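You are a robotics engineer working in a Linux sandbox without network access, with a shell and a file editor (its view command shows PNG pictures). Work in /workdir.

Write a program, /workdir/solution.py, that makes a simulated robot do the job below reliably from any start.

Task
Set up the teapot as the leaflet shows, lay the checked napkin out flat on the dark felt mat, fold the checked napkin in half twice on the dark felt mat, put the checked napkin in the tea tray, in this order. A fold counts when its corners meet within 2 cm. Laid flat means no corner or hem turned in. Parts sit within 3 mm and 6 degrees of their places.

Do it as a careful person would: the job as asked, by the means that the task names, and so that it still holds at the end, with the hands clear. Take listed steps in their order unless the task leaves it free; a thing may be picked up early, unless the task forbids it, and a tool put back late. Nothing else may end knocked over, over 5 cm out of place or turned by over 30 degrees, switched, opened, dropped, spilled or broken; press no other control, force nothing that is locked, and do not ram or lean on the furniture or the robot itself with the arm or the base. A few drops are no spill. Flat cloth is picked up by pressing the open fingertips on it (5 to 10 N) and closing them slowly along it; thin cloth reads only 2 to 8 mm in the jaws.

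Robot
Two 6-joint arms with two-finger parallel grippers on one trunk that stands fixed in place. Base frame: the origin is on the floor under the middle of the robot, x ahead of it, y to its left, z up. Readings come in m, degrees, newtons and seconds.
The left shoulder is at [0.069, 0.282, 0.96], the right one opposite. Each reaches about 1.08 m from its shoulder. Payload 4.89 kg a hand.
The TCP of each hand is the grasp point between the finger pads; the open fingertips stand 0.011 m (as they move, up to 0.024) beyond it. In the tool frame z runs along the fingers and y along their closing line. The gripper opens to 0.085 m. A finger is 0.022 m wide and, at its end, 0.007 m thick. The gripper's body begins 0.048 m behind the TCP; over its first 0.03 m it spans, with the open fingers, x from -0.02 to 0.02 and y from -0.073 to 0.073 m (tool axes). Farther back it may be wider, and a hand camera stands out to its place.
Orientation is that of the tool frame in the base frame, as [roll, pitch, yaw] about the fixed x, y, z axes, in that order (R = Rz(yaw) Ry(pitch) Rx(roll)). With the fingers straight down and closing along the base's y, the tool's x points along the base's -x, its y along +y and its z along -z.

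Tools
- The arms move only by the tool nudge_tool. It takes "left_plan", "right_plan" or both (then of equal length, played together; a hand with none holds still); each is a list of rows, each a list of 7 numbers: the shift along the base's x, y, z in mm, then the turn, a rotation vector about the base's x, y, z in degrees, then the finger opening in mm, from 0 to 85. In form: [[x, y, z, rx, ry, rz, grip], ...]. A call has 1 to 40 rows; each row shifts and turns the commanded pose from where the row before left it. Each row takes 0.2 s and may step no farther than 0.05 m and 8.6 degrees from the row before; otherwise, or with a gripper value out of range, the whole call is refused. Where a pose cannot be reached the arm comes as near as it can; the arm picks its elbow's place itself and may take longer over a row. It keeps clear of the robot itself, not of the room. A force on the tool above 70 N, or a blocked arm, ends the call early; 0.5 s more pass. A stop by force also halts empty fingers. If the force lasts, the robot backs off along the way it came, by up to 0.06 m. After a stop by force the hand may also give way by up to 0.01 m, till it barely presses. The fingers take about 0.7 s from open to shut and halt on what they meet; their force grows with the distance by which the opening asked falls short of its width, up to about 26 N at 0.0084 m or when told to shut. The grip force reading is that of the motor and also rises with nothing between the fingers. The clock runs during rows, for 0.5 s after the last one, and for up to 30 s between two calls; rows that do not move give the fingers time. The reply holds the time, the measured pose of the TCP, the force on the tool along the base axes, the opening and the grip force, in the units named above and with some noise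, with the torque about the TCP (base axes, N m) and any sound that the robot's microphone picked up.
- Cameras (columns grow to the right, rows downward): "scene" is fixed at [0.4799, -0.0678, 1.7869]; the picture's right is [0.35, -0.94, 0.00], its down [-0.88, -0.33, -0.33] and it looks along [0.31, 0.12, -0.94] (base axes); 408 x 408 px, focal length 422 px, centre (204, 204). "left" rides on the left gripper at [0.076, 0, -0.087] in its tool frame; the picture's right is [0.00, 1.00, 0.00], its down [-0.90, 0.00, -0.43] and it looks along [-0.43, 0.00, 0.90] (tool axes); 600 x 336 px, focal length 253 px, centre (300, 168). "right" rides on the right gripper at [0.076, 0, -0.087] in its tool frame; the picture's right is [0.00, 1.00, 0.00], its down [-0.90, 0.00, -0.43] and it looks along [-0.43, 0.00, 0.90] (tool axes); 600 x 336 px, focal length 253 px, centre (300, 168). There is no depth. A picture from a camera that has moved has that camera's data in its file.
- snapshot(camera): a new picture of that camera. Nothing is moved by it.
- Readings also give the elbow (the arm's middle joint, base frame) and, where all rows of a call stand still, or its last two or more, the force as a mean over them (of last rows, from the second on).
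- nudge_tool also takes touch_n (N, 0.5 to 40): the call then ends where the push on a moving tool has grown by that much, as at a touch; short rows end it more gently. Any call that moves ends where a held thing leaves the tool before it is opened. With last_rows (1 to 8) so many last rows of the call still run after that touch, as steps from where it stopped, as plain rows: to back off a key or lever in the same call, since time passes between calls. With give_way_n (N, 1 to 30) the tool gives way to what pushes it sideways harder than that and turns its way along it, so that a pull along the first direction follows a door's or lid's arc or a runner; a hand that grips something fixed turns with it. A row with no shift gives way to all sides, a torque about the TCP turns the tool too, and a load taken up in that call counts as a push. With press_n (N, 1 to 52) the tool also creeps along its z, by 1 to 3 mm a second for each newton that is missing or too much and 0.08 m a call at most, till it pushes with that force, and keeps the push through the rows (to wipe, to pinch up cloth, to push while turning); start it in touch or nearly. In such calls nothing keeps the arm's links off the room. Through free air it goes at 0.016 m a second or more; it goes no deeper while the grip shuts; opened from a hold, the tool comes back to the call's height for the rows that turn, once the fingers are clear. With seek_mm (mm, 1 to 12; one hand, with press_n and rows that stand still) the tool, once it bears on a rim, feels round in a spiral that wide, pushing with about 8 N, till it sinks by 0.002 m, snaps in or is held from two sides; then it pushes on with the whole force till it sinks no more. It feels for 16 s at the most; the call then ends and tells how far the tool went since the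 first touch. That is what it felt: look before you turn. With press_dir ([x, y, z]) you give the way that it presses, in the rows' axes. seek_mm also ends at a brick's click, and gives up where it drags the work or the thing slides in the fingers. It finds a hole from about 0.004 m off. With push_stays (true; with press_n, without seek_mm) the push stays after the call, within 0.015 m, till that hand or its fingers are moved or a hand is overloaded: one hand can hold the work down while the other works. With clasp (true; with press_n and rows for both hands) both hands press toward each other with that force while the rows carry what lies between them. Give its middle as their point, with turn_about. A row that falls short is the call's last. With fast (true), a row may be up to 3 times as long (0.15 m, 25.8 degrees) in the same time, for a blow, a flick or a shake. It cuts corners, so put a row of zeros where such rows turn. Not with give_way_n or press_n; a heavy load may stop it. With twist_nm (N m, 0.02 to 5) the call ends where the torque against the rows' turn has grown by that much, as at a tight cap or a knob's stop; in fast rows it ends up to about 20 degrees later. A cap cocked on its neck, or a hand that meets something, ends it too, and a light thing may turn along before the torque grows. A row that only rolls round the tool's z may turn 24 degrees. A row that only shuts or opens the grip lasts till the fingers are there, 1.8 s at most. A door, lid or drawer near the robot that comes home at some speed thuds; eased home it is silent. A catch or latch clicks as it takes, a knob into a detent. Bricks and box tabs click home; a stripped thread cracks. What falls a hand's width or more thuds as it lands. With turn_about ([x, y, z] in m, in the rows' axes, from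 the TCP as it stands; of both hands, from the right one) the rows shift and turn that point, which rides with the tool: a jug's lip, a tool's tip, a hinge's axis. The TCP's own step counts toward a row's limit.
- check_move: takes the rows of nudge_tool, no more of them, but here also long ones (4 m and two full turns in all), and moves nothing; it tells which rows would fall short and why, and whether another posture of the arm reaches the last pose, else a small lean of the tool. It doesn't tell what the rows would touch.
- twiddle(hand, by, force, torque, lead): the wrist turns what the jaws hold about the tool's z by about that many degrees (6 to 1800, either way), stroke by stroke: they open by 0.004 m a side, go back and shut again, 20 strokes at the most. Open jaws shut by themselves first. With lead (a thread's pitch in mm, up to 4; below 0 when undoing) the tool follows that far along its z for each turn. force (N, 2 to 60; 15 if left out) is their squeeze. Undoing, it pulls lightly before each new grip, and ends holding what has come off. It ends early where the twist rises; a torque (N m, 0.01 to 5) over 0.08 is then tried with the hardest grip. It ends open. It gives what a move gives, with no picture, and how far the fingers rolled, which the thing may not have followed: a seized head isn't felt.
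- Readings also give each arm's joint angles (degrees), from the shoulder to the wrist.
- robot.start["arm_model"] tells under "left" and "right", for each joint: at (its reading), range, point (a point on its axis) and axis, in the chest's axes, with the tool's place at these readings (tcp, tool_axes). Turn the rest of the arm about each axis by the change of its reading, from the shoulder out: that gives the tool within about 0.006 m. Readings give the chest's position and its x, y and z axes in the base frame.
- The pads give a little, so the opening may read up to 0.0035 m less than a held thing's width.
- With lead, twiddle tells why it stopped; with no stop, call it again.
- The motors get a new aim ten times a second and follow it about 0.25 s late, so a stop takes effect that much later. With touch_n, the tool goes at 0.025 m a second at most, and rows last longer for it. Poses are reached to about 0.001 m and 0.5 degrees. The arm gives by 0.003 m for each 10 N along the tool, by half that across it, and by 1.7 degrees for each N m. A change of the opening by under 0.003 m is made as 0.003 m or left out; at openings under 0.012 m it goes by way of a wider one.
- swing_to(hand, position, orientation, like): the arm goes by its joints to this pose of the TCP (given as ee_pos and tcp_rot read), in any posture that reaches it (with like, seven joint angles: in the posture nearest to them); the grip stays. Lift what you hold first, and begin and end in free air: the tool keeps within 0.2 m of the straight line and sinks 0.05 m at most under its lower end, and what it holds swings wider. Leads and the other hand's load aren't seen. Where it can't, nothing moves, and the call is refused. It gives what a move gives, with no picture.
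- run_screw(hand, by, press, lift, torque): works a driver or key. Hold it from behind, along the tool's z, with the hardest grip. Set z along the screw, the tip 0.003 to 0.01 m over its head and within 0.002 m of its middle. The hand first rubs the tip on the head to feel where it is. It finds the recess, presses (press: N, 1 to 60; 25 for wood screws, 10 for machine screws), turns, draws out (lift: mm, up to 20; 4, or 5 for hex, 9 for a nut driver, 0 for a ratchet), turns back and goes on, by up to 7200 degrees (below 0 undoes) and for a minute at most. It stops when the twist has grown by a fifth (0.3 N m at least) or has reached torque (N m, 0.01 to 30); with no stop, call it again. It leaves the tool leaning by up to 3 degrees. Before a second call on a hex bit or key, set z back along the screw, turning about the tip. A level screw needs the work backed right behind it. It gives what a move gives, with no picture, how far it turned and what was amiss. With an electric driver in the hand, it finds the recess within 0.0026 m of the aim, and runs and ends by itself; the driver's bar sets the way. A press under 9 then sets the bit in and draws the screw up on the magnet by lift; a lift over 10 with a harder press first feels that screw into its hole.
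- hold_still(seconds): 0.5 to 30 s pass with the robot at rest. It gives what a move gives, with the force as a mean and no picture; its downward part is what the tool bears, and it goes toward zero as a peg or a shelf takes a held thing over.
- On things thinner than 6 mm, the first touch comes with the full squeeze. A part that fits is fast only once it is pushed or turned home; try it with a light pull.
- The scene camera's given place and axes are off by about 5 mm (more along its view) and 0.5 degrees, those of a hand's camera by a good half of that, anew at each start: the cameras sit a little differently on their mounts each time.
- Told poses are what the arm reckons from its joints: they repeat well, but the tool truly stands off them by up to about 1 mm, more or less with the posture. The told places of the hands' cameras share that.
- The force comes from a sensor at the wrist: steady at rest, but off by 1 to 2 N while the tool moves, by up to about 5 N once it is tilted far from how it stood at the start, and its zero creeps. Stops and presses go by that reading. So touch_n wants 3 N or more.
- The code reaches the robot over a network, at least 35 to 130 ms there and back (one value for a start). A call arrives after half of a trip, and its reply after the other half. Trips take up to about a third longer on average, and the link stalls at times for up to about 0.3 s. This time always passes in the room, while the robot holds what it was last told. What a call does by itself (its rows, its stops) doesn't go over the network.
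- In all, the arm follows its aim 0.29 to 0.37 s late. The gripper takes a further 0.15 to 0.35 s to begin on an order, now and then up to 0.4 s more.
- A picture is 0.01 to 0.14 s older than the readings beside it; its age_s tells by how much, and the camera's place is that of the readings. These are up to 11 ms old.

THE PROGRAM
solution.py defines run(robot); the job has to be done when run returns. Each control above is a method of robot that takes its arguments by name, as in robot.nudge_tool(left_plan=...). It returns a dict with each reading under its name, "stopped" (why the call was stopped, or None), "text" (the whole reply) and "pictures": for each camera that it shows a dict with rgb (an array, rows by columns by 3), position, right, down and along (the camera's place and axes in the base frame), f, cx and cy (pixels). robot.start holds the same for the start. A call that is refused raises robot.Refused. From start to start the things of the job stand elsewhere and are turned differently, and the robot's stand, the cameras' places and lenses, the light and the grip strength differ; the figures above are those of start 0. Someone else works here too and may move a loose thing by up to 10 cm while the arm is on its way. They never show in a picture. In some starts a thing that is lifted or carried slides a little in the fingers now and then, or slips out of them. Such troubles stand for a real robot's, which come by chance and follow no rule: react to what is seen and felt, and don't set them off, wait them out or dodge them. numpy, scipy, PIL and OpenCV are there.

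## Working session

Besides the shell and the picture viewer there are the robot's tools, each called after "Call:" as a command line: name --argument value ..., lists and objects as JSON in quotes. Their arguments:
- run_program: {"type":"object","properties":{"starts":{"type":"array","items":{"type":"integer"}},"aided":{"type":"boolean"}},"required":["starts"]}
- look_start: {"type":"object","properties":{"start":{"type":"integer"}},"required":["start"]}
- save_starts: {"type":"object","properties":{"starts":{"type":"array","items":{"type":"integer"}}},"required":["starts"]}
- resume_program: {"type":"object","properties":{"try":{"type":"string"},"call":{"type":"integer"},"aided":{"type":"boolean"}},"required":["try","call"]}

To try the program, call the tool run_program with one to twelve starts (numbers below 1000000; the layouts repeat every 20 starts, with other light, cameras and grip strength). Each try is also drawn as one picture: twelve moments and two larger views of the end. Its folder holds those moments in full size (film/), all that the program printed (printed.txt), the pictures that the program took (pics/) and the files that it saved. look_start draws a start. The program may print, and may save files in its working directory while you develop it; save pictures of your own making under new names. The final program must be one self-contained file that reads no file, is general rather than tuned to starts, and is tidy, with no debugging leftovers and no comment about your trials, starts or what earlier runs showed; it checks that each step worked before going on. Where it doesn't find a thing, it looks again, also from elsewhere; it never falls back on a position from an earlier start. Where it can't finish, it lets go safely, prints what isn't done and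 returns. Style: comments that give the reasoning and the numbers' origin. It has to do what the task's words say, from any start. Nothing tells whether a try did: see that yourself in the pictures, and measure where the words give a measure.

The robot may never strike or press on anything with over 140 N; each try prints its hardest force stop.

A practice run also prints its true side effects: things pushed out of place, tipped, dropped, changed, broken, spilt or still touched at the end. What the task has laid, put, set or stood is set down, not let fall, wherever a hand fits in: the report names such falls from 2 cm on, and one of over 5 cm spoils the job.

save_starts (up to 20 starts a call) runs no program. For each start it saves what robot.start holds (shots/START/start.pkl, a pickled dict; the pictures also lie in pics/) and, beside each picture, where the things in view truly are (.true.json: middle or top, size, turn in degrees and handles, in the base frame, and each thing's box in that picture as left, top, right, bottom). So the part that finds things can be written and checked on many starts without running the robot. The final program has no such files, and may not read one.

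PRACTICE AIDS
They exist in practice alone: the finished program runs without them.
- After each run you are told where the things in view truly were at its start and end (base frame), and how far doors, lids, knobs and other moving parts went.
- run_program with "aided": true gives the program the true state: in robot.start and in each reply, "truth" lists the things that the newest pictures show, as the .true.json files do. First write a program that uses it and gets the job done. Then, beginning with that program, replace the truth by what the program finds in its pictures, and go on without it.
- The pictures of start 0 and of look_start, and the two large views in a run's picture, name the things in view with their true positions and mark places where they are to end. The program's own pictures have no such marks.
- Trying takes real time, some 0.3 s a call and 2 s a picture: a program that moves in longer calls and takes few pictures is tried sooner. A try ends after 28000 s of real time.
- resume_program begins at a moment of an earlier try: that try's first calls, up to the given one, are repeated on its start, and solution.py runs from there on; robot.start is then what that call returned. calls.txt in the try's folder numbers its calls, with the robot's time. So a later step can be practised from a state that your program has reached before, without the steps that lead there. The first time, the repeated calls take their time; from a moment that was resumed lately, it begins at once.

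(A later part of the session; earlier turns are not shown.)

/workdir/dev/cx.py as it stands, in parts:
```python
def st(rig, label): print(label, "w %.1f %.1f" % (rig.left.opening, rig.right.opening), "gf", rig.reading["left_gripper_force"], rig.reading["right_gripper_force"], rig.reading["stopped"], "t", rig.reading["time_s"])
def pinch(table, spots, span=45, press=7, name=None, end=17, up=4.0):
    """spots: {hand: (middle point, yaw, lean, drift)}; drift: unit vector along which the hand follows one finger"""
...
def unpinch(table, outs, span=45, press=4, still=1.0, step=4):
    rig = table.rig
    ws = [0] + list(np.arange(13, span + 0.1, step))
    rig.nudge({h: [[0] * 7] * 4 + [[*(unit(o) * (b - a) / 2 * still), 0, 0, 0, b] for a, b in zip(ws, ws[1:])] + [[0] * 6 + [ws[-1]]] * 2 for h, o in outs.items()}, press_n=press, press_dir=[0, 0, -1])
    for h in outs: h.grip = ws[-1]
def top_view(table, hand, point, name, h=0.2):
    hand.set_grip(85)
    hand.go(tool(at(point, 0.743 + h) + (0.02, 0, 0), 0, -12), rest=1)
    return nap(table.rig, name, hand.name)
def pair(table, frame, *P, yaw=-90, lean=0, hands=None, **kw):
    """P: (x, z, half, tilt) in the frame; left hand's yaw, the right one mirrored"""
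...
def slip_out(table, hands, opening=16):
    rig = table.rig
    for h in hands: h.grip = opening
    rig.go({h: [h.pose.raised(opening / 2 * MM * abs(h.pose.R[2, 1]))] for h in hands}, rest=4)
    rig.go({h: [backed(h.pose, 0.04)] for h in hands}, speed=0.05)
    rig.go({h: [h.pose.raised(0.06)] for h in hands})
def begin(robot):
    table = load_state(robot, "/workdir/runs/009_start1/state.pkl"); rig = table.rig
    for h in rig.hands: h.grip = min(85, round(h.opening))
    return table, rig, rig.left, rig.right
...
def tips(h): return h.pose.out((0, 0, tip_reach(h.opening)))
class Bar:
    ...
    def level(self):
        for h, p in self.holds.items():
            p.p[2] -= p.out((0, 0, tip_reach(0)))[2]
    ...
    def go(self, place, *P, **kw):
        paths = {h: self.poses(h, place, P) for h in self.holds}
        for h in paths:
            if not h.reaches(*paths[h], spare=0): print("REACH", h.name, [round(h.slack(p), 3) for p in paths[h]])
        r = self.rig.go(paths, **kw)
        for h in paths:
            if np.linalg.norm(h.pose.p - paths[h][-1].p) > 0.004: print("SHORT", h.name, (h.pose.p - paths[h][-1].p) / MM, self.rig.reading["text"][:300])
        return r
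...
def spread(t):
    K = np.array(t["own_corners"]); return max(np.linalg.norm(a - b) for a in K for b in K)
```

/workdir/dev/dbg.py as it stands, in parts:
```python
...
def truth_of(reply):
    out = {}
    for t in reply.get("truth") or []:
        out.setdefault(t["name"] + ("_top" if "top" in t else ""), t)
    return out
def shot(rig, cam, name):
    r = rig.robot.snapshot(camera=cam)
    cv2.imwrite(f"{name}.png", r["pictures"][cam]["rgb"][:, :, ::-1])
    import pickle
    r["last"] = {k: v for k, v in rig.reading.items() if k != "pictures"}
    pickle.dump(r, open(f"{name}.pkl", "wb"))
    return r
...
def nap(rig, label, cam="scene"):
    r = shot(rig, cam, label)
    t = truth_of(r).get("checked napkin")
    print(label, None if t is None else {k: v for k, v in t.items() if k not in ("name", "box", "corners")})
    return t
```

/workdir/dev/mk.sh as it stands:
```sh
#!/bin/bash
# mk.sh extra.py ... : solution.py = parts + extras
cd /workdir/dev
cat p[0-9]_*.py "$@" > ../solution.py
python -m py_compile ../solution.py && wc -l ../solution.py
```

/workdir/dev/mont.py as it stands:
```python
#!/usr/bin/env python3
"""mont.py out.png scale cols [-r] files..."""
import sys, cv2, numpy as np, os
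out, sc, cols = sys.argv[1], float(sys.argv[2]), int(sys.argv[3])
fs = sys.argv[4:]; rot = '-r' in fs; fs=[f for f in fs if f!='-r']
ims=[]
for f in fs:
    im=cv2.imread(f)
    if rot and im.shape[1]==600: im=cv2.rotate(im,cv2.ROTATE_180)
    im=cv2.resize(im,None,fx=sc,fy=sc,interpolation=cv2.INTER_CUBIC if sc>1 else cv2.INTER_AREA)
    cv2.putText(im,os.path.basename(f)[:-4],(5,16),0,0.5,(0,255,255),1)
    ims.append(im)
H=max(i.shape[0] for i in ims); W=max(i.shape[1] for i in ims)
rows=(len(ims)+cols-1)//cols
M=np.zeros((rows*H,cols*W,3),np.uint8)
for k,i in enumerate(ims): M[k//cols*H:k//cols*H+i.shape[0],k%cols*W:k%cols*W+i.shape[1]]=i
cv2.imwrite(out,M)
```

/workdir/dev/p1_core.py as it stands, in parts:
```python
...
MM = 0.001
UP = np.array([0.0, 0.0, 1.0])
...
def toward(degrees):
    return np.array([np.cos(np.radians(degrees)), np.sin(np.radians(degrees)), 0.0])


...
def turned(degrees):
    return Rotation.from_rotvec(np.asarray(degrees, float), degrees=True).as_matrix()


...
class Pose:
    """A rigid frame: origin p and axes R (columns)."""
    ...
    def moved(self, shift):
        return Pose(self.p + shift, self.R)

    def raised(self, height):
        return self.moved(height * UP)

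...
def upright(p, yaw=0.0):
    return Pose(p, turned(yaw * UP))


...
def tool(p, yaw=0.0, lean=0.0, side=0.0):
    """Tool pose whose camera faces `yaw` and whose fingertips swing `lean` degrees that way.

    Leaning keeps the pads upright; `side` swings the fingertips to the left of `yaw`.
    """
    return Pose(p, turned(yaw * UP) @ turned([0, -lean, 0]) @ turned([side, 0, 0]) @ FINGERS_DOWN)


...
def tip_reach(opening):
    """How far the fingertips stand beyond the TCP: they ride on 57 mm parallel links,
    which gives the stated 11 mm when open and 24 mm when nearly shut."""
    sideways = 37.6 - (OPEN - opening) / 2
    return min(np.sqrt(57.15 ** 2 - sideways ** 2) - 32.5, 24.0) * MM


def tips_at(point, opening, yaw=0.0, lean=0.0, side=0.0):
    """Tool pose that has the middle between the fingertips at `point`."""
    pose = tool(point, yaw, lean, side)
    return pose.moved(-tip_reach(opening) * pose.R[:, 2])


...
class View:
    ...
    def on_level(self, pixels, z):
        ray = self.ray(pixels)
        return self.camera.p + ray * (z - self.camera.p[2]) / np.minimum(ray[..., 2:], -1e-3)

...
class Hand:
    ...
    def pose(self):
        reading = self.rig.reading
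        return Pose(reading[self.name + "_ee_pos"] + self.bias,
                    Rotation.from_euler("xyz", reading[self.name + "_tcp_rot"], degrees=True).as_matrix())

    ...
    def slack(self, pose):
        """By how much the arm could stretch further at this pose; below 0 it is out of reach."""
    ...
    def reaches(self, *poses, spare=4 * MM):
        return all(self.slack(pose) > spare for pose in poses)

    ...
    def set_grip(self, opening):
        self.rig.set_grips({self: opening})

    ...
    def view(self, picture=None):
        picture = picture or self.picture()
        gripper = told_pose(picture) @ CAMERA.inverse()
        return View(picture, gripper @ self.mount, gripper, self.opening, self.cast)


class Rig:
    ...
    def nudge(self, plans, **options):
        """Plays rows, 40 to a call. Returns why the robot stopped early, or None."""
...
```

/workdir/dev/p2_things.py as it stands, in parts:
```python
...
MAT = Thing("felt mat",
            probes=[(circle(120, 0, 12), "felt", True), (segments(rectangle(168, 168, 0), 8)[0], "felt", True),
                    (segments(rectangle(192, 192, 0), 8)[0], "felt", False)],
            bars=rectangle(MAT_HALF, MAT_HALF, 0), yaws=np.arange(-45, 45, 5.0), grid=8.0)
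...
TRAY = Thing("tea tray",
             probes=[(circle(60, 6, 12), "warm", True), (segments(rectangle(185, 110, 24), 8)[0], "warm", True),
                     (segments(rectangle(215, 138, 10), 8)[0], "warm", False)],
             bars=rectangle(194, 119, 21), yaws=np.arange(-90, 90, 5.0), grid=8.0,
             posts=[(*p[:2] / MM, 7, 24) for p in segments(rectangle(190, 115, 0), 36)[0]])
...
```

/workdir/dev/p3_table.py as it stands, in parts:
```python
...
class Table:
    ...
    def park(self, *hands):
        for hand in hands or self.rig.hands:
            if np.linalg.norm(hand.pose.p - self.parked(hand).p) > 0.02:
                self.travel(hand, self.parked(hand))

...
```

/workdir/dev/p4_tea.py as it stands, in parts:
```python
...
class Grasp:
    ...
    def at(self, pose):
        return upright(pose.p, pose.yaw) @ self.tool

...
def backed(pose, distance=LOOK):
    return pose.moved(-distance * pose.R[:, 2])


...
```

Call:
resume_program --try "027_start1" --call 293 --aided true

```text
start 1: the program ran to its end; ended at 613 s after 36 calls; force stops 0; side effects: none; picture: runs/029_start1/film.png
truly, at the start (base frame, m): tealight glass middle [0.716, -0.19, 0.749], turned 104.0 degrees; tealight middle [0.701, -0.1, 0.751], turned 128.0 degrees; warmer cross middle [0.724, 0.044, 0.75], turned -48.0 degrees; teapot middle [0.907, 0.044, 0.781], turned 112.0 degrees; tea infuser middle [0.791, -0.19, 0.773], turned -86.0 degrees; teapot lid middle [0.853, -0.113, 0.759], turned 176.0 degrees; checked napkin middle [0.797, 0.299, 0.758], its own corners [[0.742, 0.395, 0.757], [0.775, 0.283, 0.741], [0.828, 0.185, 0.741], [0.843, 0.395, 0.741]], 33% lying open; dark felt mat top [0.828, -0.03, 0.743], turned 180.0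 degrees; tea tray top [0.843, -0.36, 0.746], turned 180.0 degrees; tea tray middle [0.843, -0.36, 0.752], turned -90.0 degrees
truly, at the end (base frame, m): teapot middle [0.97, -0.358, 0.834], turned -90.0 degrees; teapot lid middle [0.972, -0.359, 0.891], turned 159.0 degrees; checked napkin middle [0.761, -0.053, 0.746], its own corners [[0.831, -0.116, 0.745], [0.824, -0.113, 0.746], [0.821, -0.117, 0.744], [0.829, -0.116, 0.744]], 28% lying open; dark felt mat top [0.828, -0.03, 0.743], turned 180.0 degrees; tea tray middle [0.843, -0.36, 0.752], turned -90.0 degrees; tea set leaflet middle [1.158, 0.004, 0.873], turned -95.0 degrees; tea warmer middle [0.971, -0.36, 0.768], turned -90.0 degrees
t0 {'centre': [0.806, -0.02, 0.744], 'top_z': 0.758, 'own_corners': [[0.955, 0.016, 0.744], [0.95, 0.015, 0.745], [0.733, -0.15, 0.758], [0.735, -0.153, 0.744]], 'lies_open': 0.52}
-52.469185402739775
off left [-0.2222  0.2068  0.516 ]
F [np.float64(-0.4)]
pinched w 2.0 16.0 gf 20.5 0.0 None t 554.8
up w 2.0 16.0 gf 20.5 0.1 None t 556.4
l1 {'centre': [0.801, -0.011, 0.747], 'top_z': 0.778, 'own_corners': [[0.937, 0.024, 0.744], [0.932, 0.022, 0.745], [0.732, -0.126, 0.76], [0.735, -0.132, 0.744]], 'lies_open': 0.45}
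off [ 0.1789 -0.0385  0.047 ]
clamped w 2.0 3.6 gf 20.8 3.7 None t 589.3
apart 0.10252083597224647
up w 2.0 3.6 gf 20.3 3.2 None t 591.7
h2 {'centre': [0.804, -0.015, 0.842], 'top_z': 0.918, 'own_corners': [[0.85, -0.049, 0.771], [0.853, -0.038, 0.78], [0.816, -0.076, 0.785], [0.833, -0.065, 0.77]], 'lies_open': 0.08}
down w 2.0 3.6 gf 20.8 3.8 None t 598.2
t1 {'centre': [0.761, -0.053, 0.746], 'top_z': 0.758, 'own_corners': [[0.831, -0.116, 0.745], [0.824, -0.113, 0.746], [0.821, -0.117, 0.744], [0.829, -0.116, 0.744]], 'lies_open': 0.28}
spread 0.010099504938362086
```

```bash
cd /workdir/runs/029_start1; python ../../dev/mont.py /workdir/v/a.png 0.8 3 -r pal.png l1.png q0.png qa.png qb.png h2.png t1.png s0.png s2.png; tail -1 calls.txt
```

```text
329 613.0 s snapshot
```

View /workdir/v/a.png

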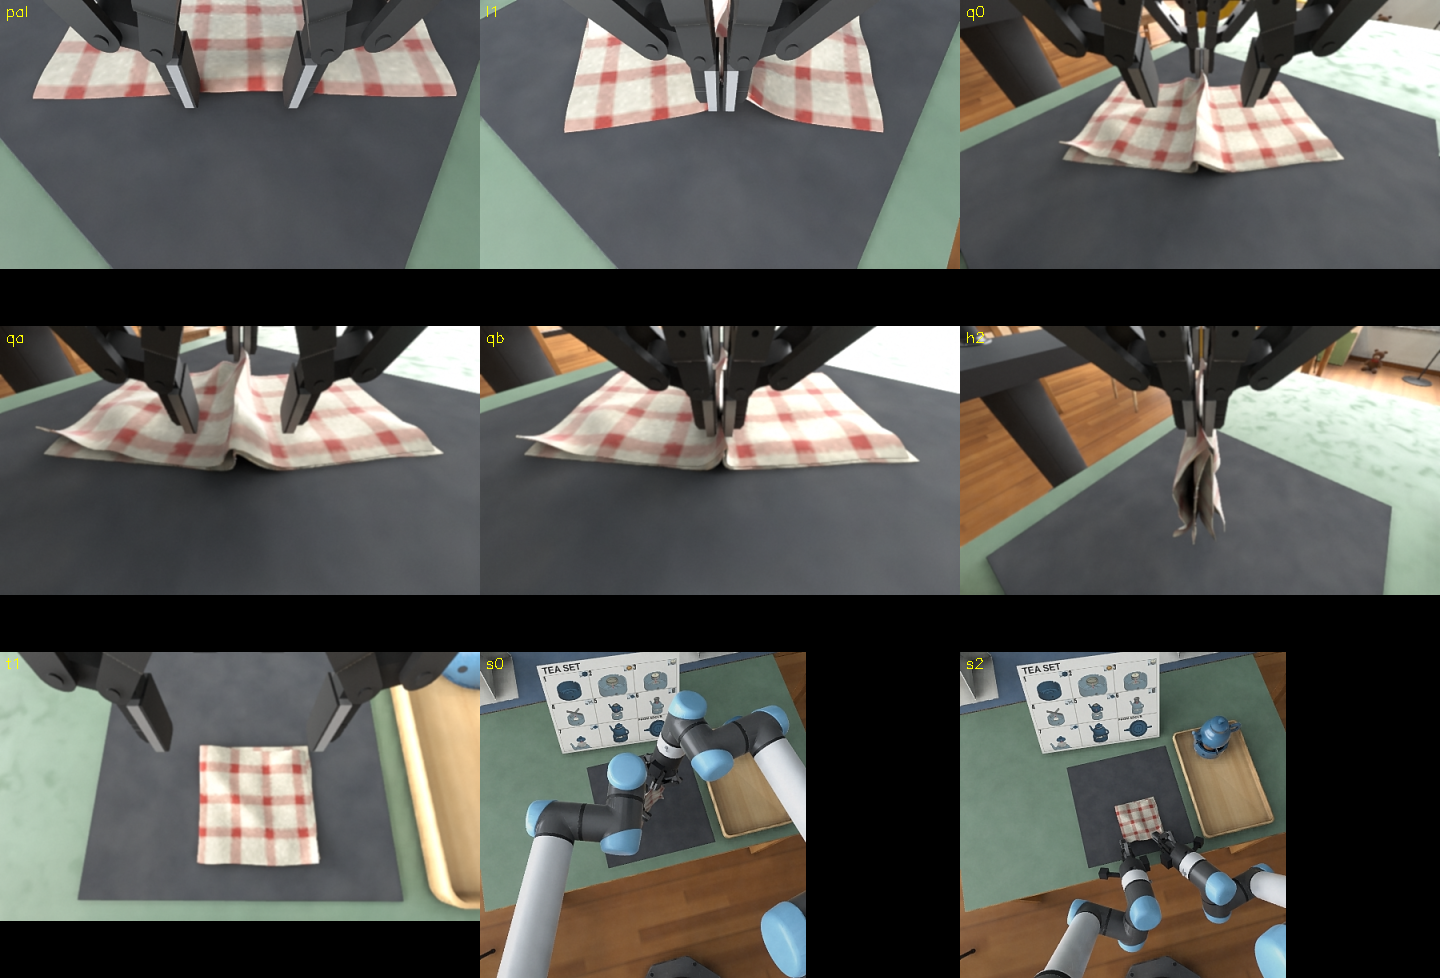

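```bash
cd /workdir/dev; cat > c19.py <<'EOF'
def run(robot):
    table, rig, L, R = begin(robot)
    t = nap(rig, "t0")
    K = np.array(t["own_corners"])
    print("front", table.front)
    R.set_grip(70)
    g = tips_at((0.855, -0.048, table.level[R]), 70, 0, 0)
    R.go(g.raised(0.04), g.raised(0.002), speed=0.1, rest=1)
    rig.nudge({R: [[0] * 6 + [70]] * 4 + [[-5, 0, 0, 0, 0, 0, 70]] * 14}, press_n=2, press_dir=[0, 0, -1]); nap(rig, "p1", "right")
    rig.nudge({R: [[-5, 0, 0, 0, 0, 0, 70]] * 13}, press_n=2, press_dir=[0, 0, -1]); nap(rig, "p2", "right"); print(tips(R))
    R.go(R.pose.moved((0.01, 0, 0.002)), R.pose.moved((0.01, 0, 0.08)))
    t = top_view(table, R, (0.64, -0.05), "t1", 0.14); print("spread", spread(t))
    R.set_grip(60)
    def grip(x, z, tilt): 
        Rm = turned([0, -tilt, 0]) @ tool((0, 0, 0), 90).R
        return Pose(np.array((x, -0.048, z)) - tip_reach(0) * Rm[:, 2], Rm)
    g = grip(0.6, 0.743, 65); print(R.slack(g))
    R.go(backed(g, 0.08).raised(0.05), backed(g, 0.05), rest=1); shot(rig, "right", "g0")
    R.go(g, touch_n=5); print(rig.reading["stopped"], (R.pose.p - g.p) / MM); shot(rig, "right", "g1")
    rig.nudge({R: [[0] * 6 + [w] for w in np.arange(54, 12, -6)] + [[0] * 7]}); R.grip = 0; st(rig, "shut"); nap(rig, "g2", "right")
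    R.go(grip(0.63, 0.8, 55), grip(0.69, 0.89, 40), speed=0.08, rest=1); nap(rig, "h1", "right"); st(rig, "up")
    tray = upright(at(table.place[TRAY].p, 0), 0)
    pair(table, tray, (0.03, 0.15, 0, 40), speed=0.1, rest=1, hands=[R])
    pair(table, tray, (0.03, 0.12, 0, 40), (-0.055, 0.035, 0, 45), (-0.09, 0.014, 0, 45), speed=0.1, rest=1, hands=[R]); st(rig, "down"); nap(rig, "h2", "right")
    slip_out(table, (R,))
    R.go(R.pose.raised(0.06))
    t = top_view(table, R, (0.77, -0.36), "t2", 0.17); print("spread", spread(t))
EOF
./mk.sh dbg.py cx.py c19.py
```

```text
1372 ../solution.py
```

Call:
resume_program --try "029_start1" --call 329 --aided true

```text
start 1: the program ran to its end; ended at 667 s after 31 calls; force stops 0; side effects: none; picture: runs/030_start1/film.png
truly, at the start (base frame, m): tealight glass middle [0.716, -0.19, 0.749], turned 104.0 degrees; tealight middle [0.701, -0.1, 0.751], turned 128.0 degrees; warmer cross middle [0.724, 0.044, 0.75], turned -48.0 degrees; teapot middle [0.907, 0.044, 0.781], turned 112.0 degrees; tea infuser middle [0.791, -0.19, 0.773], turned -86.0 degrees; teapot lid middle [0.853, -0.113, 0.759], turned 176.0 degrees; checked napkin middle [0.797, 0.299, 0.758], its own corners [[0.742, 0.395, 0.757], [0.775, 0.283, 0.741], [0.828, 0.185, 0.741], [0.843, 0.395, 0.741]], 33% lying open; dark felt mat top [0.828, -0.03, 0.743], turned 180.0 degrees; tea tray top [0.843, -0.36, 0.746], turned 180.0 degrees; tea tray middle [0.843, -0.36, 0.752], turned -90.0 degrees
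truly, at the end (base frame, m): tealight glass middle [0.97, -0.36, 0.758], turned 74.0 degrees; tealight middle [0.97, -0.36, 0.764], turned 105.0 degrees; warmer cross middle [0.97, -0.361, 0.789], turned -90.0 degrees; teapot middle [0.97, -0.358, 0.834], turned -90.0 degrees; tea infuser middle [0.971, -0.359, 0.852], turned -100.0 degrees; teapot lid middle [0.972, -0.359, 0.891], turned 159.0 degrees; checked napkin middle [0.684, -0.055, 0.752], its own corners [[0.714, -0.117, 0.759], [0.71, -0.115, 0.762], [0.71, -0.117, 0.744], [0.714, -0.116, 0.753]], 15% lying open; dark felt mat top [0.828, -0.03, 0.743], turned 180.0 degrees; tea tray top [0.843, -0.36, 0.746], turned 180.0 degrees; tea tray middle [0.843, -0.36, 0.752], turned -90.0 degrees; tea warmer middle [0.971, -0.36, 0.768], turned -90.0 degrees
t0 {'centre': [0.761, -0.053, 0.746], 'top_z': 0.758, 'own_corners': [[0.831, -0.116, 0.745], [0.824, -0.113, 0.746], [0.821, -0.117, 0.744], [0.829, -0.116, 0.744]], 'lies_open': 0.28}
front 0.6130915458537082
p1 {'centre': [0.731, -0.055, 0.75], 'top_z': 0.779, 'own_corners': [[0.777, -0.116, 0.747], [0.775, -0.113, 0.753], [0.772, -0.117, 0.744], [0.773, -0.115, 0.744]], 'lies_open': 0.21}
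p2 {'centre': [0.684, -0.054, 0.752], 'top_z': 0.776, 'own_corners': [[0.712, -0.116, 0.748], [0.71, -0.114, 0.754], [0.71, -0.118, 0.745], [0.71, -0.115, 0.745]], 'lies_open': 0.14}
[ 0.72   -0.0487  0.7437]
t1 {'centre': [0.684, -0.055, 0.752], 'top_z': 0.77, 'own_corners': [[0.714, -0.117, 0.759], [0.71, -0.115, 0.762], [0.71, -0.117, 0.744], [0.714, -0.116, 0.753]], 'lies_open': 0.15}
spread 0.01811077027627485
0.36566540909375217
None [-0.5408  0.0078 -0.5919]
shut w 16.0 0.0 gf 0.0 16.5 None t 643.7
g2 {'centre': [0.684, -0.055, 0.752], 'top_z': 0.77, 'own_corners': [[0.714, -0.117, 0.759], [0.71, -0.115, 0.762], [0.71, -0.117, 0.744], [0.714, -0.116, 0.753]], 'lies_open': 0.15}
h1 {'centre': [0.684, -0.055, 0.752], 'top_z': 0.77, 'own_corners': [[0.714, -0.117, 0.759], [0.71, -0.115, 0.762], [0.71, -0.117, 0.744], [0.714, -0.116, 0.753]], 'lies_open': 0.15}
up w 16.0 0.0 gf 0.0 16.2 None t 647.1
down w 16.0 0.0 gf 0.1 16.3 None t 654.6
h2 {'centre': [0.684, -0.055, 0.752], 'top_z': 0.77, 'own_corners': [[0.714, -0.117, 0.759], [0.71, -0.115, 0.762], [0.71, -0.117, 0.744], [0.714, -0.116, 0.753]], 'lies_open': 0.15}
t2 {'centre': [0.684, -0.055, 0.752], 'top_z': 0.77, 'own_corners': [[0.714, -0.117, 0.759], [0.71, -0.115, 0.762], [0.71, -0.117, 0.744], [0.714, -0.116, 0.753]], 'lies_open': 0.15}
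spread 0.01811077027627485
```

```bash
cd /workdir/runs/030_start1; python ../../dev/mont.py /workdir/v/a.png 0.8 3 -r p1.png p2.png t1.png g0.png g1.png g2.png h1.png h2.png t2.png; tail -1 calls.txt
```

```text
360 666.6 s snapshot
```

View /workdir/v/a.png

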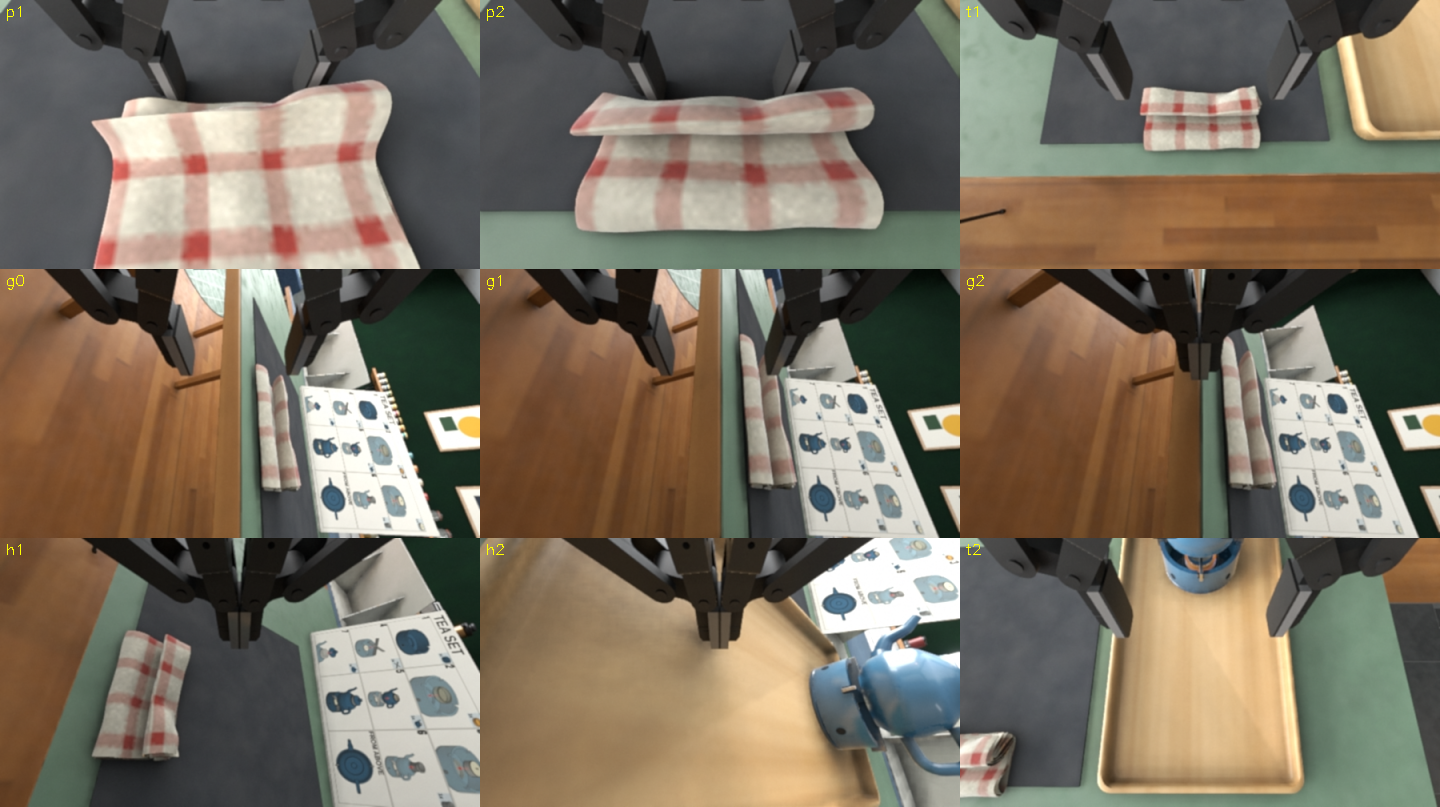

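```bash
cd /workdir/dev; cat > c20.py <<'EOF'
def run(robot):
    table, rig, L, R = begin(robot)
    t = nap(rig, "t0")
    def grip(x, z, tilt, opening=0): 
        Rm = turned([0, -tilt, 0]) @ tool((0, 0, 0), 90).R
        return Pose(np.array((x, -0.048, z)) - tip_reach(opening) * Rm[:, 2], Rm)
    R.set_grip(66)
    g = grip(0.68 + 0.033, table.level[R] + 0.040 * np.sin(np.radians(9)), 9, 66)
    R.go(g.raised(0.05), rest=1); R.go(g.raised(0.002), speed=0.1, rest=1); shot(rig, "right", "p0")
    ws = np.arange(66, 25, -4)
    rig.nudge({R: [[0] * 6 + [66]] * 4 + [[3, 0, 0, 0, 0, 0, 66]] * 3 + [[2, 0, 0, 0, 0, 0, w] for w in ws[1:]] + [[0] * 6 + [ws[-1]]] * 2}, press_n=2, press_dir=[0, 0, -1]); nap(rig, "p1", "right")
    rig.nudge({R: [[0, 0, 2, 0, 0, 0, ws[-1]], [0] * 6 + [20], [0] * 6 + [14], [0] * 7]}); R.grip = 0; st(rig, "shut"); nap(rig, "p2", "right"); print(tips(R))
    R.go(grip(tips(R)[0] - 0.01, 0.752, 9), grip(0.597, 0.75, 20), speed=0.06, rest=1); nap(rig, "p3", "right"); st(rig, "dragged")
    R.set_grip(60); R.go(backed(R.pose, 0.05))
    t = nap(rig, "t1", "right"); print("spread", spread(t))
    g = grip(0.603, 0.743, 65)
    R.go(backed(g, 0.06).raised(0.04), backed(g, 0.05), rest=1); shot(rig, "right", "g0")
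    R.go(g, touch_n=5); print(rig.reading["stopped"], (R.pose.p - g.p) / MM)
    rig.nudge({R: [[0] * 6 + [w] for w in np.arange(54, 12, -6)] + [[0] * 7]}); R.grip = 0; st(rig, "shut"); nap(rig, "g2", "right")
    R.go(grip(0.63, 0.8, 55), grip(0.69, 0.89, 40), speed=0.08, rest=1); nap(rig, "h1", "right"); st(rig, "up")
    tray = upright(at(table.place[TRAY].p, 0), 0)
    pair(table, tray, (0.03, 0.15, 0, 40), speed=0.1, rest=1, hands=[R])
    pair(table, tray, (0.03, 0.12, 0, 40), (-0.055, 0.035, 0, 45), (-0.09, 0.014, 0, 45), speed=0.1, rest=1, hands=[R]); st(rig, "down")
    slip_out(table, (R,))
    R.go(R.pose.raised(0.06))
    t = top_view(table, R, (0.77, -0.36), "t2", 0.17); print("spread", spread(t))
EOF
./mk.sh dbg.py cx.py c20.py
```

```text
1371 ../solution.py
```

Call:
resume_program --try "029_start1" --call 329 --aided true

```text
start 1: the program ran to its end; ended at 676 s after 31 calls; force stops 0; side effects: none; picture: runs/031_start1/film.png
truly, at the start (base frame, m): tealight glass middle [0.716, -0.19, 0.749], turned 104.0 degrees; tealight middle [0.701, -0.1, 0.751], turned 128.0 degrees; warmer cross middle [0.724, 0.044, 0.75], turned -48.0 degrees; teapot middle [0.907, 0.044, 0.781], turned 112.0 degrees; tea infuser middle [0.791, -0.19, 0.773], turned -86.0 degrees; teapot lid middle [0.853, -0.113, 0.759], turned 176.0 degrees; checked napkin middle [0.797, 0.299, 0.758], its own corners [[0.742, 0.395, 0.757], [0.775, 0.283, 0.741], [0.828, 0.185, 0.741], [0.843, 0.395, 0.741]], 33% lying open; dark felt mat top [0.828, -0.03, 0.743], turned 180.0 degrees; tea tray top [0.843, -0.36, 0.746], turned 180.0 degrees; tea tray middle [0.843, -0.36, 0.752], turned -90.0 degrees
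truly, at the end (base frame, m): tealight glass middle [0.97, -0.36, 0.758], turned 74.0 degrees; tealight middle [0.97, -0.36, 0.764], turned 105.0 degrees; warmer cross middle [0.97, -0.361, 0.789], turned -90.0 degrees; teapot middle [0.97, -0.358, 0.834], turned -90.0 degrees; tea infuser middle [0.971, -0.359, 0.852], turned -100.0 degrees; teapot lid middle [0.972, -0.359, 0.891], turned 159.0 degrees; checked napkin middle [0.644, -0.051, 0.74], its own corners [[0.711, -0.114, 0.746], [0.69, -0.108, 0.747], [0.71, -0.116, 0.744], [0.711, -0.114, 0.745]], 23% lying open; dark felt mat top [0.828, -0.03, 0.743], turned 180.0 degrees; tea tray top [0.843, -0.36, 0.746], turned 180.0 degrees; tea tray middle [0.843, -0.36, 0.752], turned -90.0 degrees; tea warmer middle [0.971, -0.36, 0.768], turned -90.0 degrees
t0 {'centre': [0.761, -0.053, 0.746], 'top_z': 0.758, 'own_corners': [[0.831, -0.116, 0.745], [0.824, -0.113, 0.746], [0.821, -0.117, 0.744], [0.829, -0.116, 0.744]], 'lies_open': 0.28}
p1 {'centre': [0.781, -0.054, 0.747], 'top_z': 0.771, 'own_corners': [[0.847, -0.12, 0.745], [0.841, -0.117, 0.746], [0.835, -0.12, 0.744], [0.844, -0.119, 0.744]], 'lies_open': 0.24}
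shut w 16.0 6.7 gf 0.2 9.7 None t 637.0
p2 {'centre': [0.784, -0.054, 0.749], 'top_z': 0.779, 'own_corners': [[0.853, -0.118, 0.745], [0.838, -0.112, 0.747], [0.84, -0.12, 0.744], [0.85, -0.118, 0.744]], 'lies_open': 0.24}
[ 0.7431 -0.048   0.7496]
p3 {'centre': [0.643, -0.053, 0.748], 'top_z': 0.776, 'own_corners': [[0.714, -0.112, 0.746], [0.691, -0.107, 0.747], [0.712, -0.115, 0.744], [0.713, -0.113, 0.745]], 'lies_open': 0.25}
dragged w 16.0 4.5 gf 0.1 20.9 None t 640.6
t1 {'centre': [0.643, -0.052, 0.741], 'top_z': 0.775, 'own_corners': [[0.714, -0.113, 0.746], [0.691, -0.108, 0.747], [0.712, -0.115, 0.744], [0.713, -0.113, 0.745]], 'lies_open': 0.25}
spread 0.023558437978779514
None [-0.3408  0.3078 -0.2919]
shut w 16.0 0.0 gf 0.0 17.2 None t 653.2
g2 {'centre': [0.644, -0.051, 0.743], 'top_z': 0.775, 'own_corners': [[0.711, -0.114, 0.746], [0.688, -0.108, 0.747], [0.71, -0.116, 0.744], [0.711, -0.114, 0.745]], 'lies_open': 0.23}
h1 {'centre': [0.644, -0.051, 0.74], 'top_z': 0.774, 'own_corners': [[0.711, -0.114, 0.746], [0.69, -0.108, 0.747], [0.71, -0.116, 0.744], [0.711, -0.114, 0.745]], 'lies_open': 0.23}
up w 16.0 0.0 gf 0.0 16.6 None t 656.6
down w 16.0 0.0 gf 0.0 17.3 None t 664.2
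t2 {'centre': [0.644, -0.051, 0.74], 'top_z': 0.774, 'own_corners': [[0.711, -0.114, 0.746], [0.69, -0.108, 0.747], [0.71, -0.116, 0.744], [0.711, -0.114, 0.745]], 'lies_open': 0.23}
spread 0.02193171219946133
```

```bash
cd /workdir/runs/031_start1; python ../../dev/mont.py /workdir/v/a.png 0.8 3 -r p0.png p1.png p2.png p3.png t1.png g0.png g2.png h1.png t2.png; tail -1 calls.txt
```

```text
360 676.2 s snapshot
```

View /workdir/v/a.png

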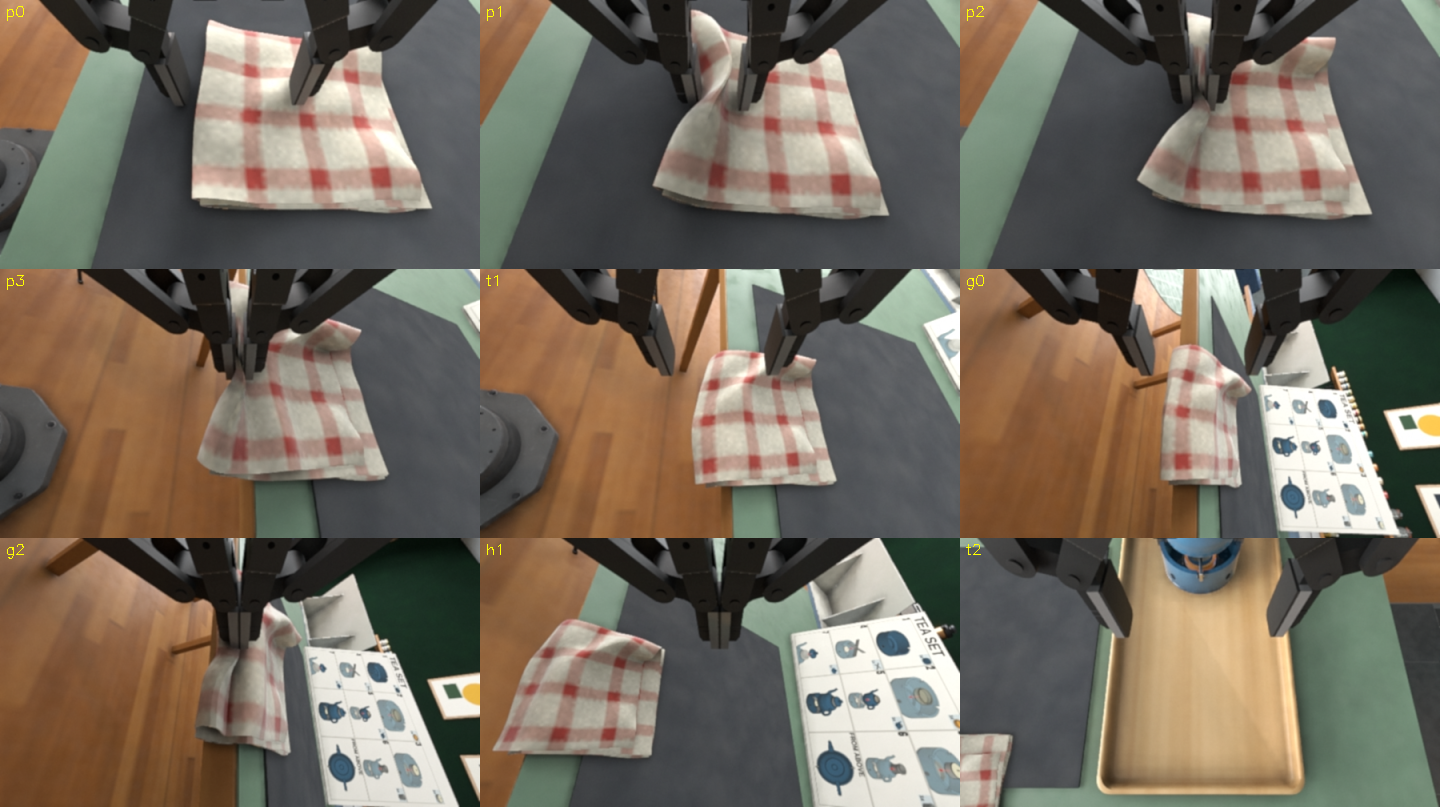

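```bash
cd /workdir/dev; cat > c21.py <<'EOF'
def run(robot):
    table, rig, L, R = begin(robot)
    r = shot(rig, "right", "t0"); t = truth_of(r)["checked napkin"]
    v = R.view(r["pictures"]["right"])
    m = (v.smooth[..., 0] > 150) & (v.smooth[..., 0] > v.smooth[..., 1] - 5)
    ys, xs = np.nonzero(m); P = v.on_level(np.c_[xs, ys], 0.747); P = P[np.linalg.norm(P[:, :2] - t["centre"][:2], axis=1) < 0.11]
    way = toward(-45); corner = P[(P @ way).argmin()]; print("corner", corner)
    pinch(table, {R: (corner + 0.02 * way, -45, 0, O)}, span=66, press=4, name="p"); nap(rig, "p2", "right")
    R.go(R.pose.raised(0.2).moved(0.05 * way), speed=0.08, rest=1); st(rig, "up"); nap(rig, "h1", "right")
    end = at(table.place[TRAY].p + (-0.115, 0.05, 0), table.level[R] + 0.003)
    def g(s, z, lean): return tips_at(end + s * way + z * UP, 0, -45, lean)
    R.go(g(0.17, 0.2, 20), speed=0.1, rest=2); L.go(tool((0.62, -0.1, 0.9), -50, 60), rest=1); nap(rig, "l1", "left")
    R.go(g(0.17, 0.165, 30), g(0.05, 0.04, 30), g(0, 0.007, 30), speed=0.1, rest=1); st(rig, "down"); nap(rig, "h2", "right")
    rig.nudge({R: [[0] * 6 + [w] for w in np.arange(14, 51, 6)]}); R.grip = 50
    R.go(backed(R.pose, 0.06)); table.park(L)
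    t = top_view(table, R, (0.77, -0.36), "t2", 0.17); print("spread", spread(t))
EOF
./mk.sh dbg.py cx.py c21.py
```

```text
1361 ../solution.py
```

Call:
resume_program --try "029_start1" --call 329 --aided true

```text
start 1: the program ran to its end; ended at 661 s after 25 calls; force stops 0; side effects: none; picture: runs/032_start1/film.png
truly, at the start (base frame, m): tealight glass middle [0.716, -0.19, 0.749], turned 104.0 degrees; tealight middle [0.701, -0.1, 0.751], turned 128.0 degrees; warmer cross middle [0.724, 0.044, 0.75], turned -48.0 degrees; teapot middle [0.907, 0.044, 0.781], turned 112.0 degrees; tea infuser middle [0.791, -0.19, 0.773], turned -86.0 degrees; teapot lid middle [0.853, -0.113, 0.759], turned 176.0 degrees; checked napkin middle [0.797, 0.299, 0.758], its own corners [[0.742, 0.395, 0.757], [0.775, 0.283, 0.741], [0.828, 0.185, 0.741], [0.843, 0.395, 0.741]], 33% lying open; dark felt mat top [0.828, -0.03, 0.743], turned 180.0 degrees; tea tray top [0.843, -0.36, 0.746], turned 180.0 degrees; tea tray middle [0.843, -0.36, 0.752], turned -90.0 degrees
truly, at the end (base frame, m): tealight glass middle [0.97, -0.36, 0.758], turned 74.0 degrees; tealight middle [0.97, -0.36, 0.764], turned 105.0 degrees; warmer cross middle [0.97, -0.361, 0.789], turned -90.0 degrees; teapot middle [0.97, -0.358, 0.834], turned -90.0 degrees; tea infuser middle [0.971, -0.359, 0.852], turned -100.0 degrees; teapot lid middle [0.972, -0.359, 0.891], turned 159.0 degrees; checked napkin middle [0.775, -0.362, 0.753], its own corners [[0.834, -0.432, 0.749], [0.83, -0.429, 0.76], [0.81, -0.384, 0.747], [0.834, -0.43, 0.747]], 25% lying open; dark felt mat top [0.828, -0.03, 0.743], turned 180.0 degrees; tea tray top [0.843, -0.36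, 0.746], turned 180.0 degrees; tea tray middle [0.843, -0.36, 0.752], turned -90.0 degrees; tea warmer middle [0.971, -0.36, 0.768], turned -90.0 degrees
corner [0.6882 0.0179 0.747 ]
off right [0.5712 0.9483 0.0351]
F [np.float64(-0.4)]
pinched w 16.0 2.8 gf 0.1 21.2 None t 631.0
p2 {'centre': [0.759, -0.052, 0.749], 'top_z': 0.776, 'own_corners': [[0.83, -0.111, 0.745], [0.822, -0.108, 0.746], [0.821, -0.116, 0.744], [0.828, -0.112, 0.744]], 'lies_open': 0.24}
up w 16.0 2.8 gf 0.2 20.6 None t 634.7
h1 {'centre': [0.761, -0.06, 0.896], 'top_z': 0.973, 'own_corners': [[0.786, -0.088, 0.814], [0.787, -0.093, 0.827], [0.759, -0.066, 0.808], [0.775, -0.076, 0.807]], 'lies_open': 0.13}
l1 {'centre': [0.87, -0.455, 0.907], 'top_z': 0.98, 'own_corners': [[0.892, -0.484, 0.827], [0.898, -0.496, 0.843], [0.873, -0.455, 0.82], [0.89, -0.47, 0.819]], 'lies_open': 0.13}
down w 16.0 2.5 gf 0.1 20.6 None t 647.8
h2 {'centre': [0.774, -0.36, 0.758], 'top_z': 0.788, 'own_corners': [[0.833, -0.43, 0.747], [0.827, -0.428, 0.755], [0.81, -0.384, 0.746], [0.834, -0.429, 0.746]], 'lies_open': 0.22}
t2 {'centre': [0.775, -0.362, 0.753], 'top_z': 0.769, 'own_corners': [[0.834, -0.432, 0.749], [0.83, -0.429, 0.76], [0.81, -0.384, 0.747], [0.834, -0.43, 0.747]], 'lies_open': 0.25}
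spread 0.05370288632839016
```

```bash
cd /workdir/runs/032_start1; python ../../dev/mont.py /workdir/v/a.png 0.8 3 -r par.png p2.png h1.png l1.png h2.png t2.png; tail -1 calls.txt
```

```text
354 660.5 s snapshot
```

View /workdir/v/a.png

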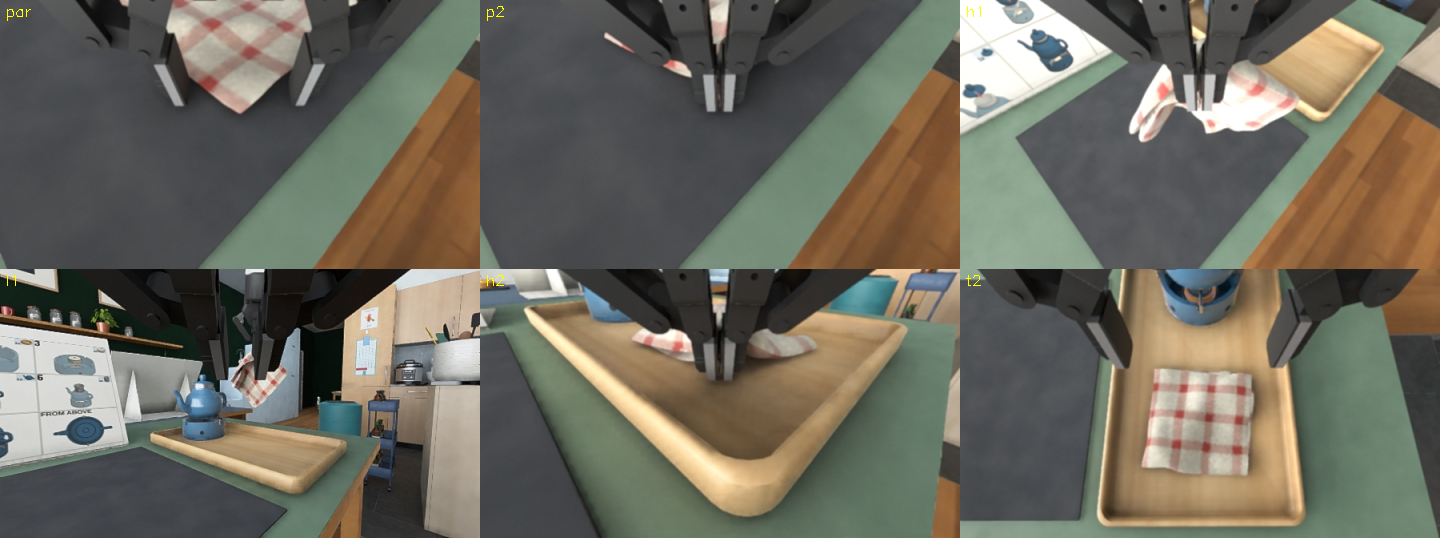

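```bash
cd /workdir/dev; cat > c22.py <<'EOF'
def two(table, place, *P, **kw):
    rig = table.rig
    def one(h, x, z, half, tilt):
        R = turned([0, -tilt, 0]) @ tool((0, 0, 0), -45 * h.side).R
        return upright(at(place.p, table.level[h]), place.yaw) @ Pose(np.array((x, h.side * half, z)) - tip_reach(0) * R[:, 2], R)
    paths = {h: [one(h, *p) for p in P] for h in rig.hands}
    for h in paths:
        if not h.reaches(*paths[h], spare=0): print("REACH", h.name, [round(h.slack(p), 3) for p in paths[h]])
    return rig.go(paths, **kw)
def lay(table, half=0.109):
    rig = table.rig; L, R = rig.hands
    mat = upright(table.place[MAT].p, 0)
    two(table, mat, (0.02, 0.28, half - 0.01, 10), (0.17, 0.28, half, 40), speed=0.12, rest=2); st(rig, "far"); nap(rig, "h1", "left")
    two(table, mat, (0.15, 0.25, half, 40), (0.06, 0.18, half, 30), (-0.09, 0.04, half, 10), (-0.125, 0.012, half, 0), (-0.127, 0.003, half, 0), speed=0.12, rest=1); st(rig, "down")
    nap(rig, "h2", "left"); shot(rig, "right", "h3")
    unpinch(table, {L: (-1, 1, 0), R: (-1, -1, 0)}, span=45, press=4)
    shot(rig, "left", "o1"); shot(rig, "right", "o2")
    rig.go({h: [backed(h.pose, 0.05)] for h in (L, R)}, speed=0.08)
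    table.park(R)
    top_view(table, L, (0.76, -0.03), "t1", 0.26)
    table.park(L); nap(rig, "s2")
def run(robot):
    table, rig, L, R = begin(robot)
    t = nap(rig, "t0")
    K = np.array(t["own_corners"])
    pinch(table, {L: (K[0] + 0.026 * toward(-45), -45, 0, O), R: (K[3] + 0.026 * toward(45), 45, 0, O)}, span=45, name="p")
    rig.go({h: [h.pose.raised(0.05).moved((0, -0.012 * h.side, 0))] for h in (L, R)}, speed=0.08); st(rig, "up")
    lay(table)
EOF
./mk.sh dbg.py cx.py c22.py
```

```text
1373 ../solution.py
```

Call:
resume_program --try "018_start1" --call 270 --aided true

```text
start 1: the program ran to its end; ended at 528 s after 29 calls; force stops 0; side effects: none; picture: runs/033_start1/film.png
truly, at the start (base frame, m): tealight glass middle [0.716, -0.19, 0.749], turned 104.0 degrees; tealight middle [0.701, -0.1, 0.751], turned 128.0 degrees; warmer cross middle [0.724, 0.044, 0.75], turned -48.0 degrees; teapot middle [0.907, 0.044, 0.781], turned 112.0 degrees; tea infuser middle [0.791, -0.19, 0.773], turned -86.0 degrees; teapot lid middle [0.853, -0.113, 0.759], turned 176.0 degrees; checked napkin middle [0.797, 0.299, 0.758], its own corners [[0.742, 0.395, 0.757], [0.775, 0.283, 0.741], [0.828, 0.185, 0.741], [0.843, 0.395, 0.741]], 33% lying open; dark felt mat top [0.828, -0.03, 0.743], turned 180.0 degrees; tea tray top [0.843, -0.36, 0.746], turned 180.0 degrees; tea tray middle [0.843, -0.36, 0.752], turned -90.0 degrees
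truly, at the end (base frame, m): tealight glass middle [0.97, -0.36, 0.758], turned 74.0 degrees; tealight middle [0.97, -0.36, 0.764], turned 105.0 degrees; warmer cross middle [0.97, -0.361, 0.789], turned -90.0 degrees; teapot middle [0.97, -0.358, 0.834], turned -90.0 degrees; tea infuser middle [0.971, -0.359, 0.852], turned -100.0 degrees; teapot lid middle [0.972, -0.359, 0.891], turned 159.0 degrees; checked napkin middle [0.869, 0.052, 0.755], its own corners [[0.685, 0.114, 0.748], [0.924, 0.111, 0.744], [0.976, -0.018, 0.76], [0.913, 0.033, 0.744]], 38% lying open; dark felt mat top [0.828, -0.03, 0.743], turned 180.0 degrees; tea tray top [0.843, -0.36, 0.746], turned 180.0 degrees
t0 {'centre': [0.794, -0.03, 0.746], 'top_z': 0.762, 'own_corners': [[0.655, 0.103, 0.744], [0.931, 0.104, 0.744], [0.926, -0.168, 0.757], [0.652, -0.157, 0.745]], 'lies_open': 0.95}
off left [ 0.0842 -0.1639 -0.7442]
off right [-0.377  -0.3769 -0.2728]
F [np.float64(1.5), np.float64(0.1)]
pinched w 2.0 0.0 gf 20.6 16.7 stopped in row 1 (right hand): the held thing left the tool; the commanded pose is now the measured one t 500.5
up w 2.0 0.0 gf 20.5 17.0 None t 502.2
far w 2.0 0.0 gf 20.5 17.6 None t 506.9
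h1 {'centre': [1.008, 0.045, 0.882], 'top_z': 1.042, 'own_corners': [[0.987, 0.096, 1.011], [0.987, 0.115, 0.828], [0.976, -0.037, 0.747], [0.987, 0.099, 0.807]], 'lies_open': 0.16}
down w 2.0 0.0 gf 21.0 17.1 None t 511.3
h2 {'centre': [0.874, 0.049, 0.755], 'top_z': 0.785, 'own_corners': [[0.685, 0.095, 0.744], [0.925, 0.112, 0.744], [0.975, -0.019, 0.76], [0.915, 0.038, 0.744]], 'lies_open': 0.36}
t1 {'centre': [0.869, 0.052, 0.755], 'top_z': 0.783, 'own_corners': [[0.685, 0.114, 0.748], [0.924, 0.111, 0.744], [0.976, -0.018, 0.76], [0.913, 0.033, 0.744]], 'lies_open': 0.38}
s2 {'centre': [0.869, 0.052, 0.755], 'top_z': 0.783, 'own_corners': [[0.685, 0.114, 0.748], [0.924, 0.111, 0.744], [0.976, -0.018, 0.76], [0.913, 0.033, 0.744]], 'lies_open': 0.38}
```

```bash
cd /workdir/runs/033_start1; python ../../dev/mont.py /workdir/v/a.png 0.8 3 -r pal.png pbl.png h1.png h2.png h3.png o1.png o2.png t1.png s2.png; tail -1 calls.txt
```

```text
299 527.7 s snapshot
```

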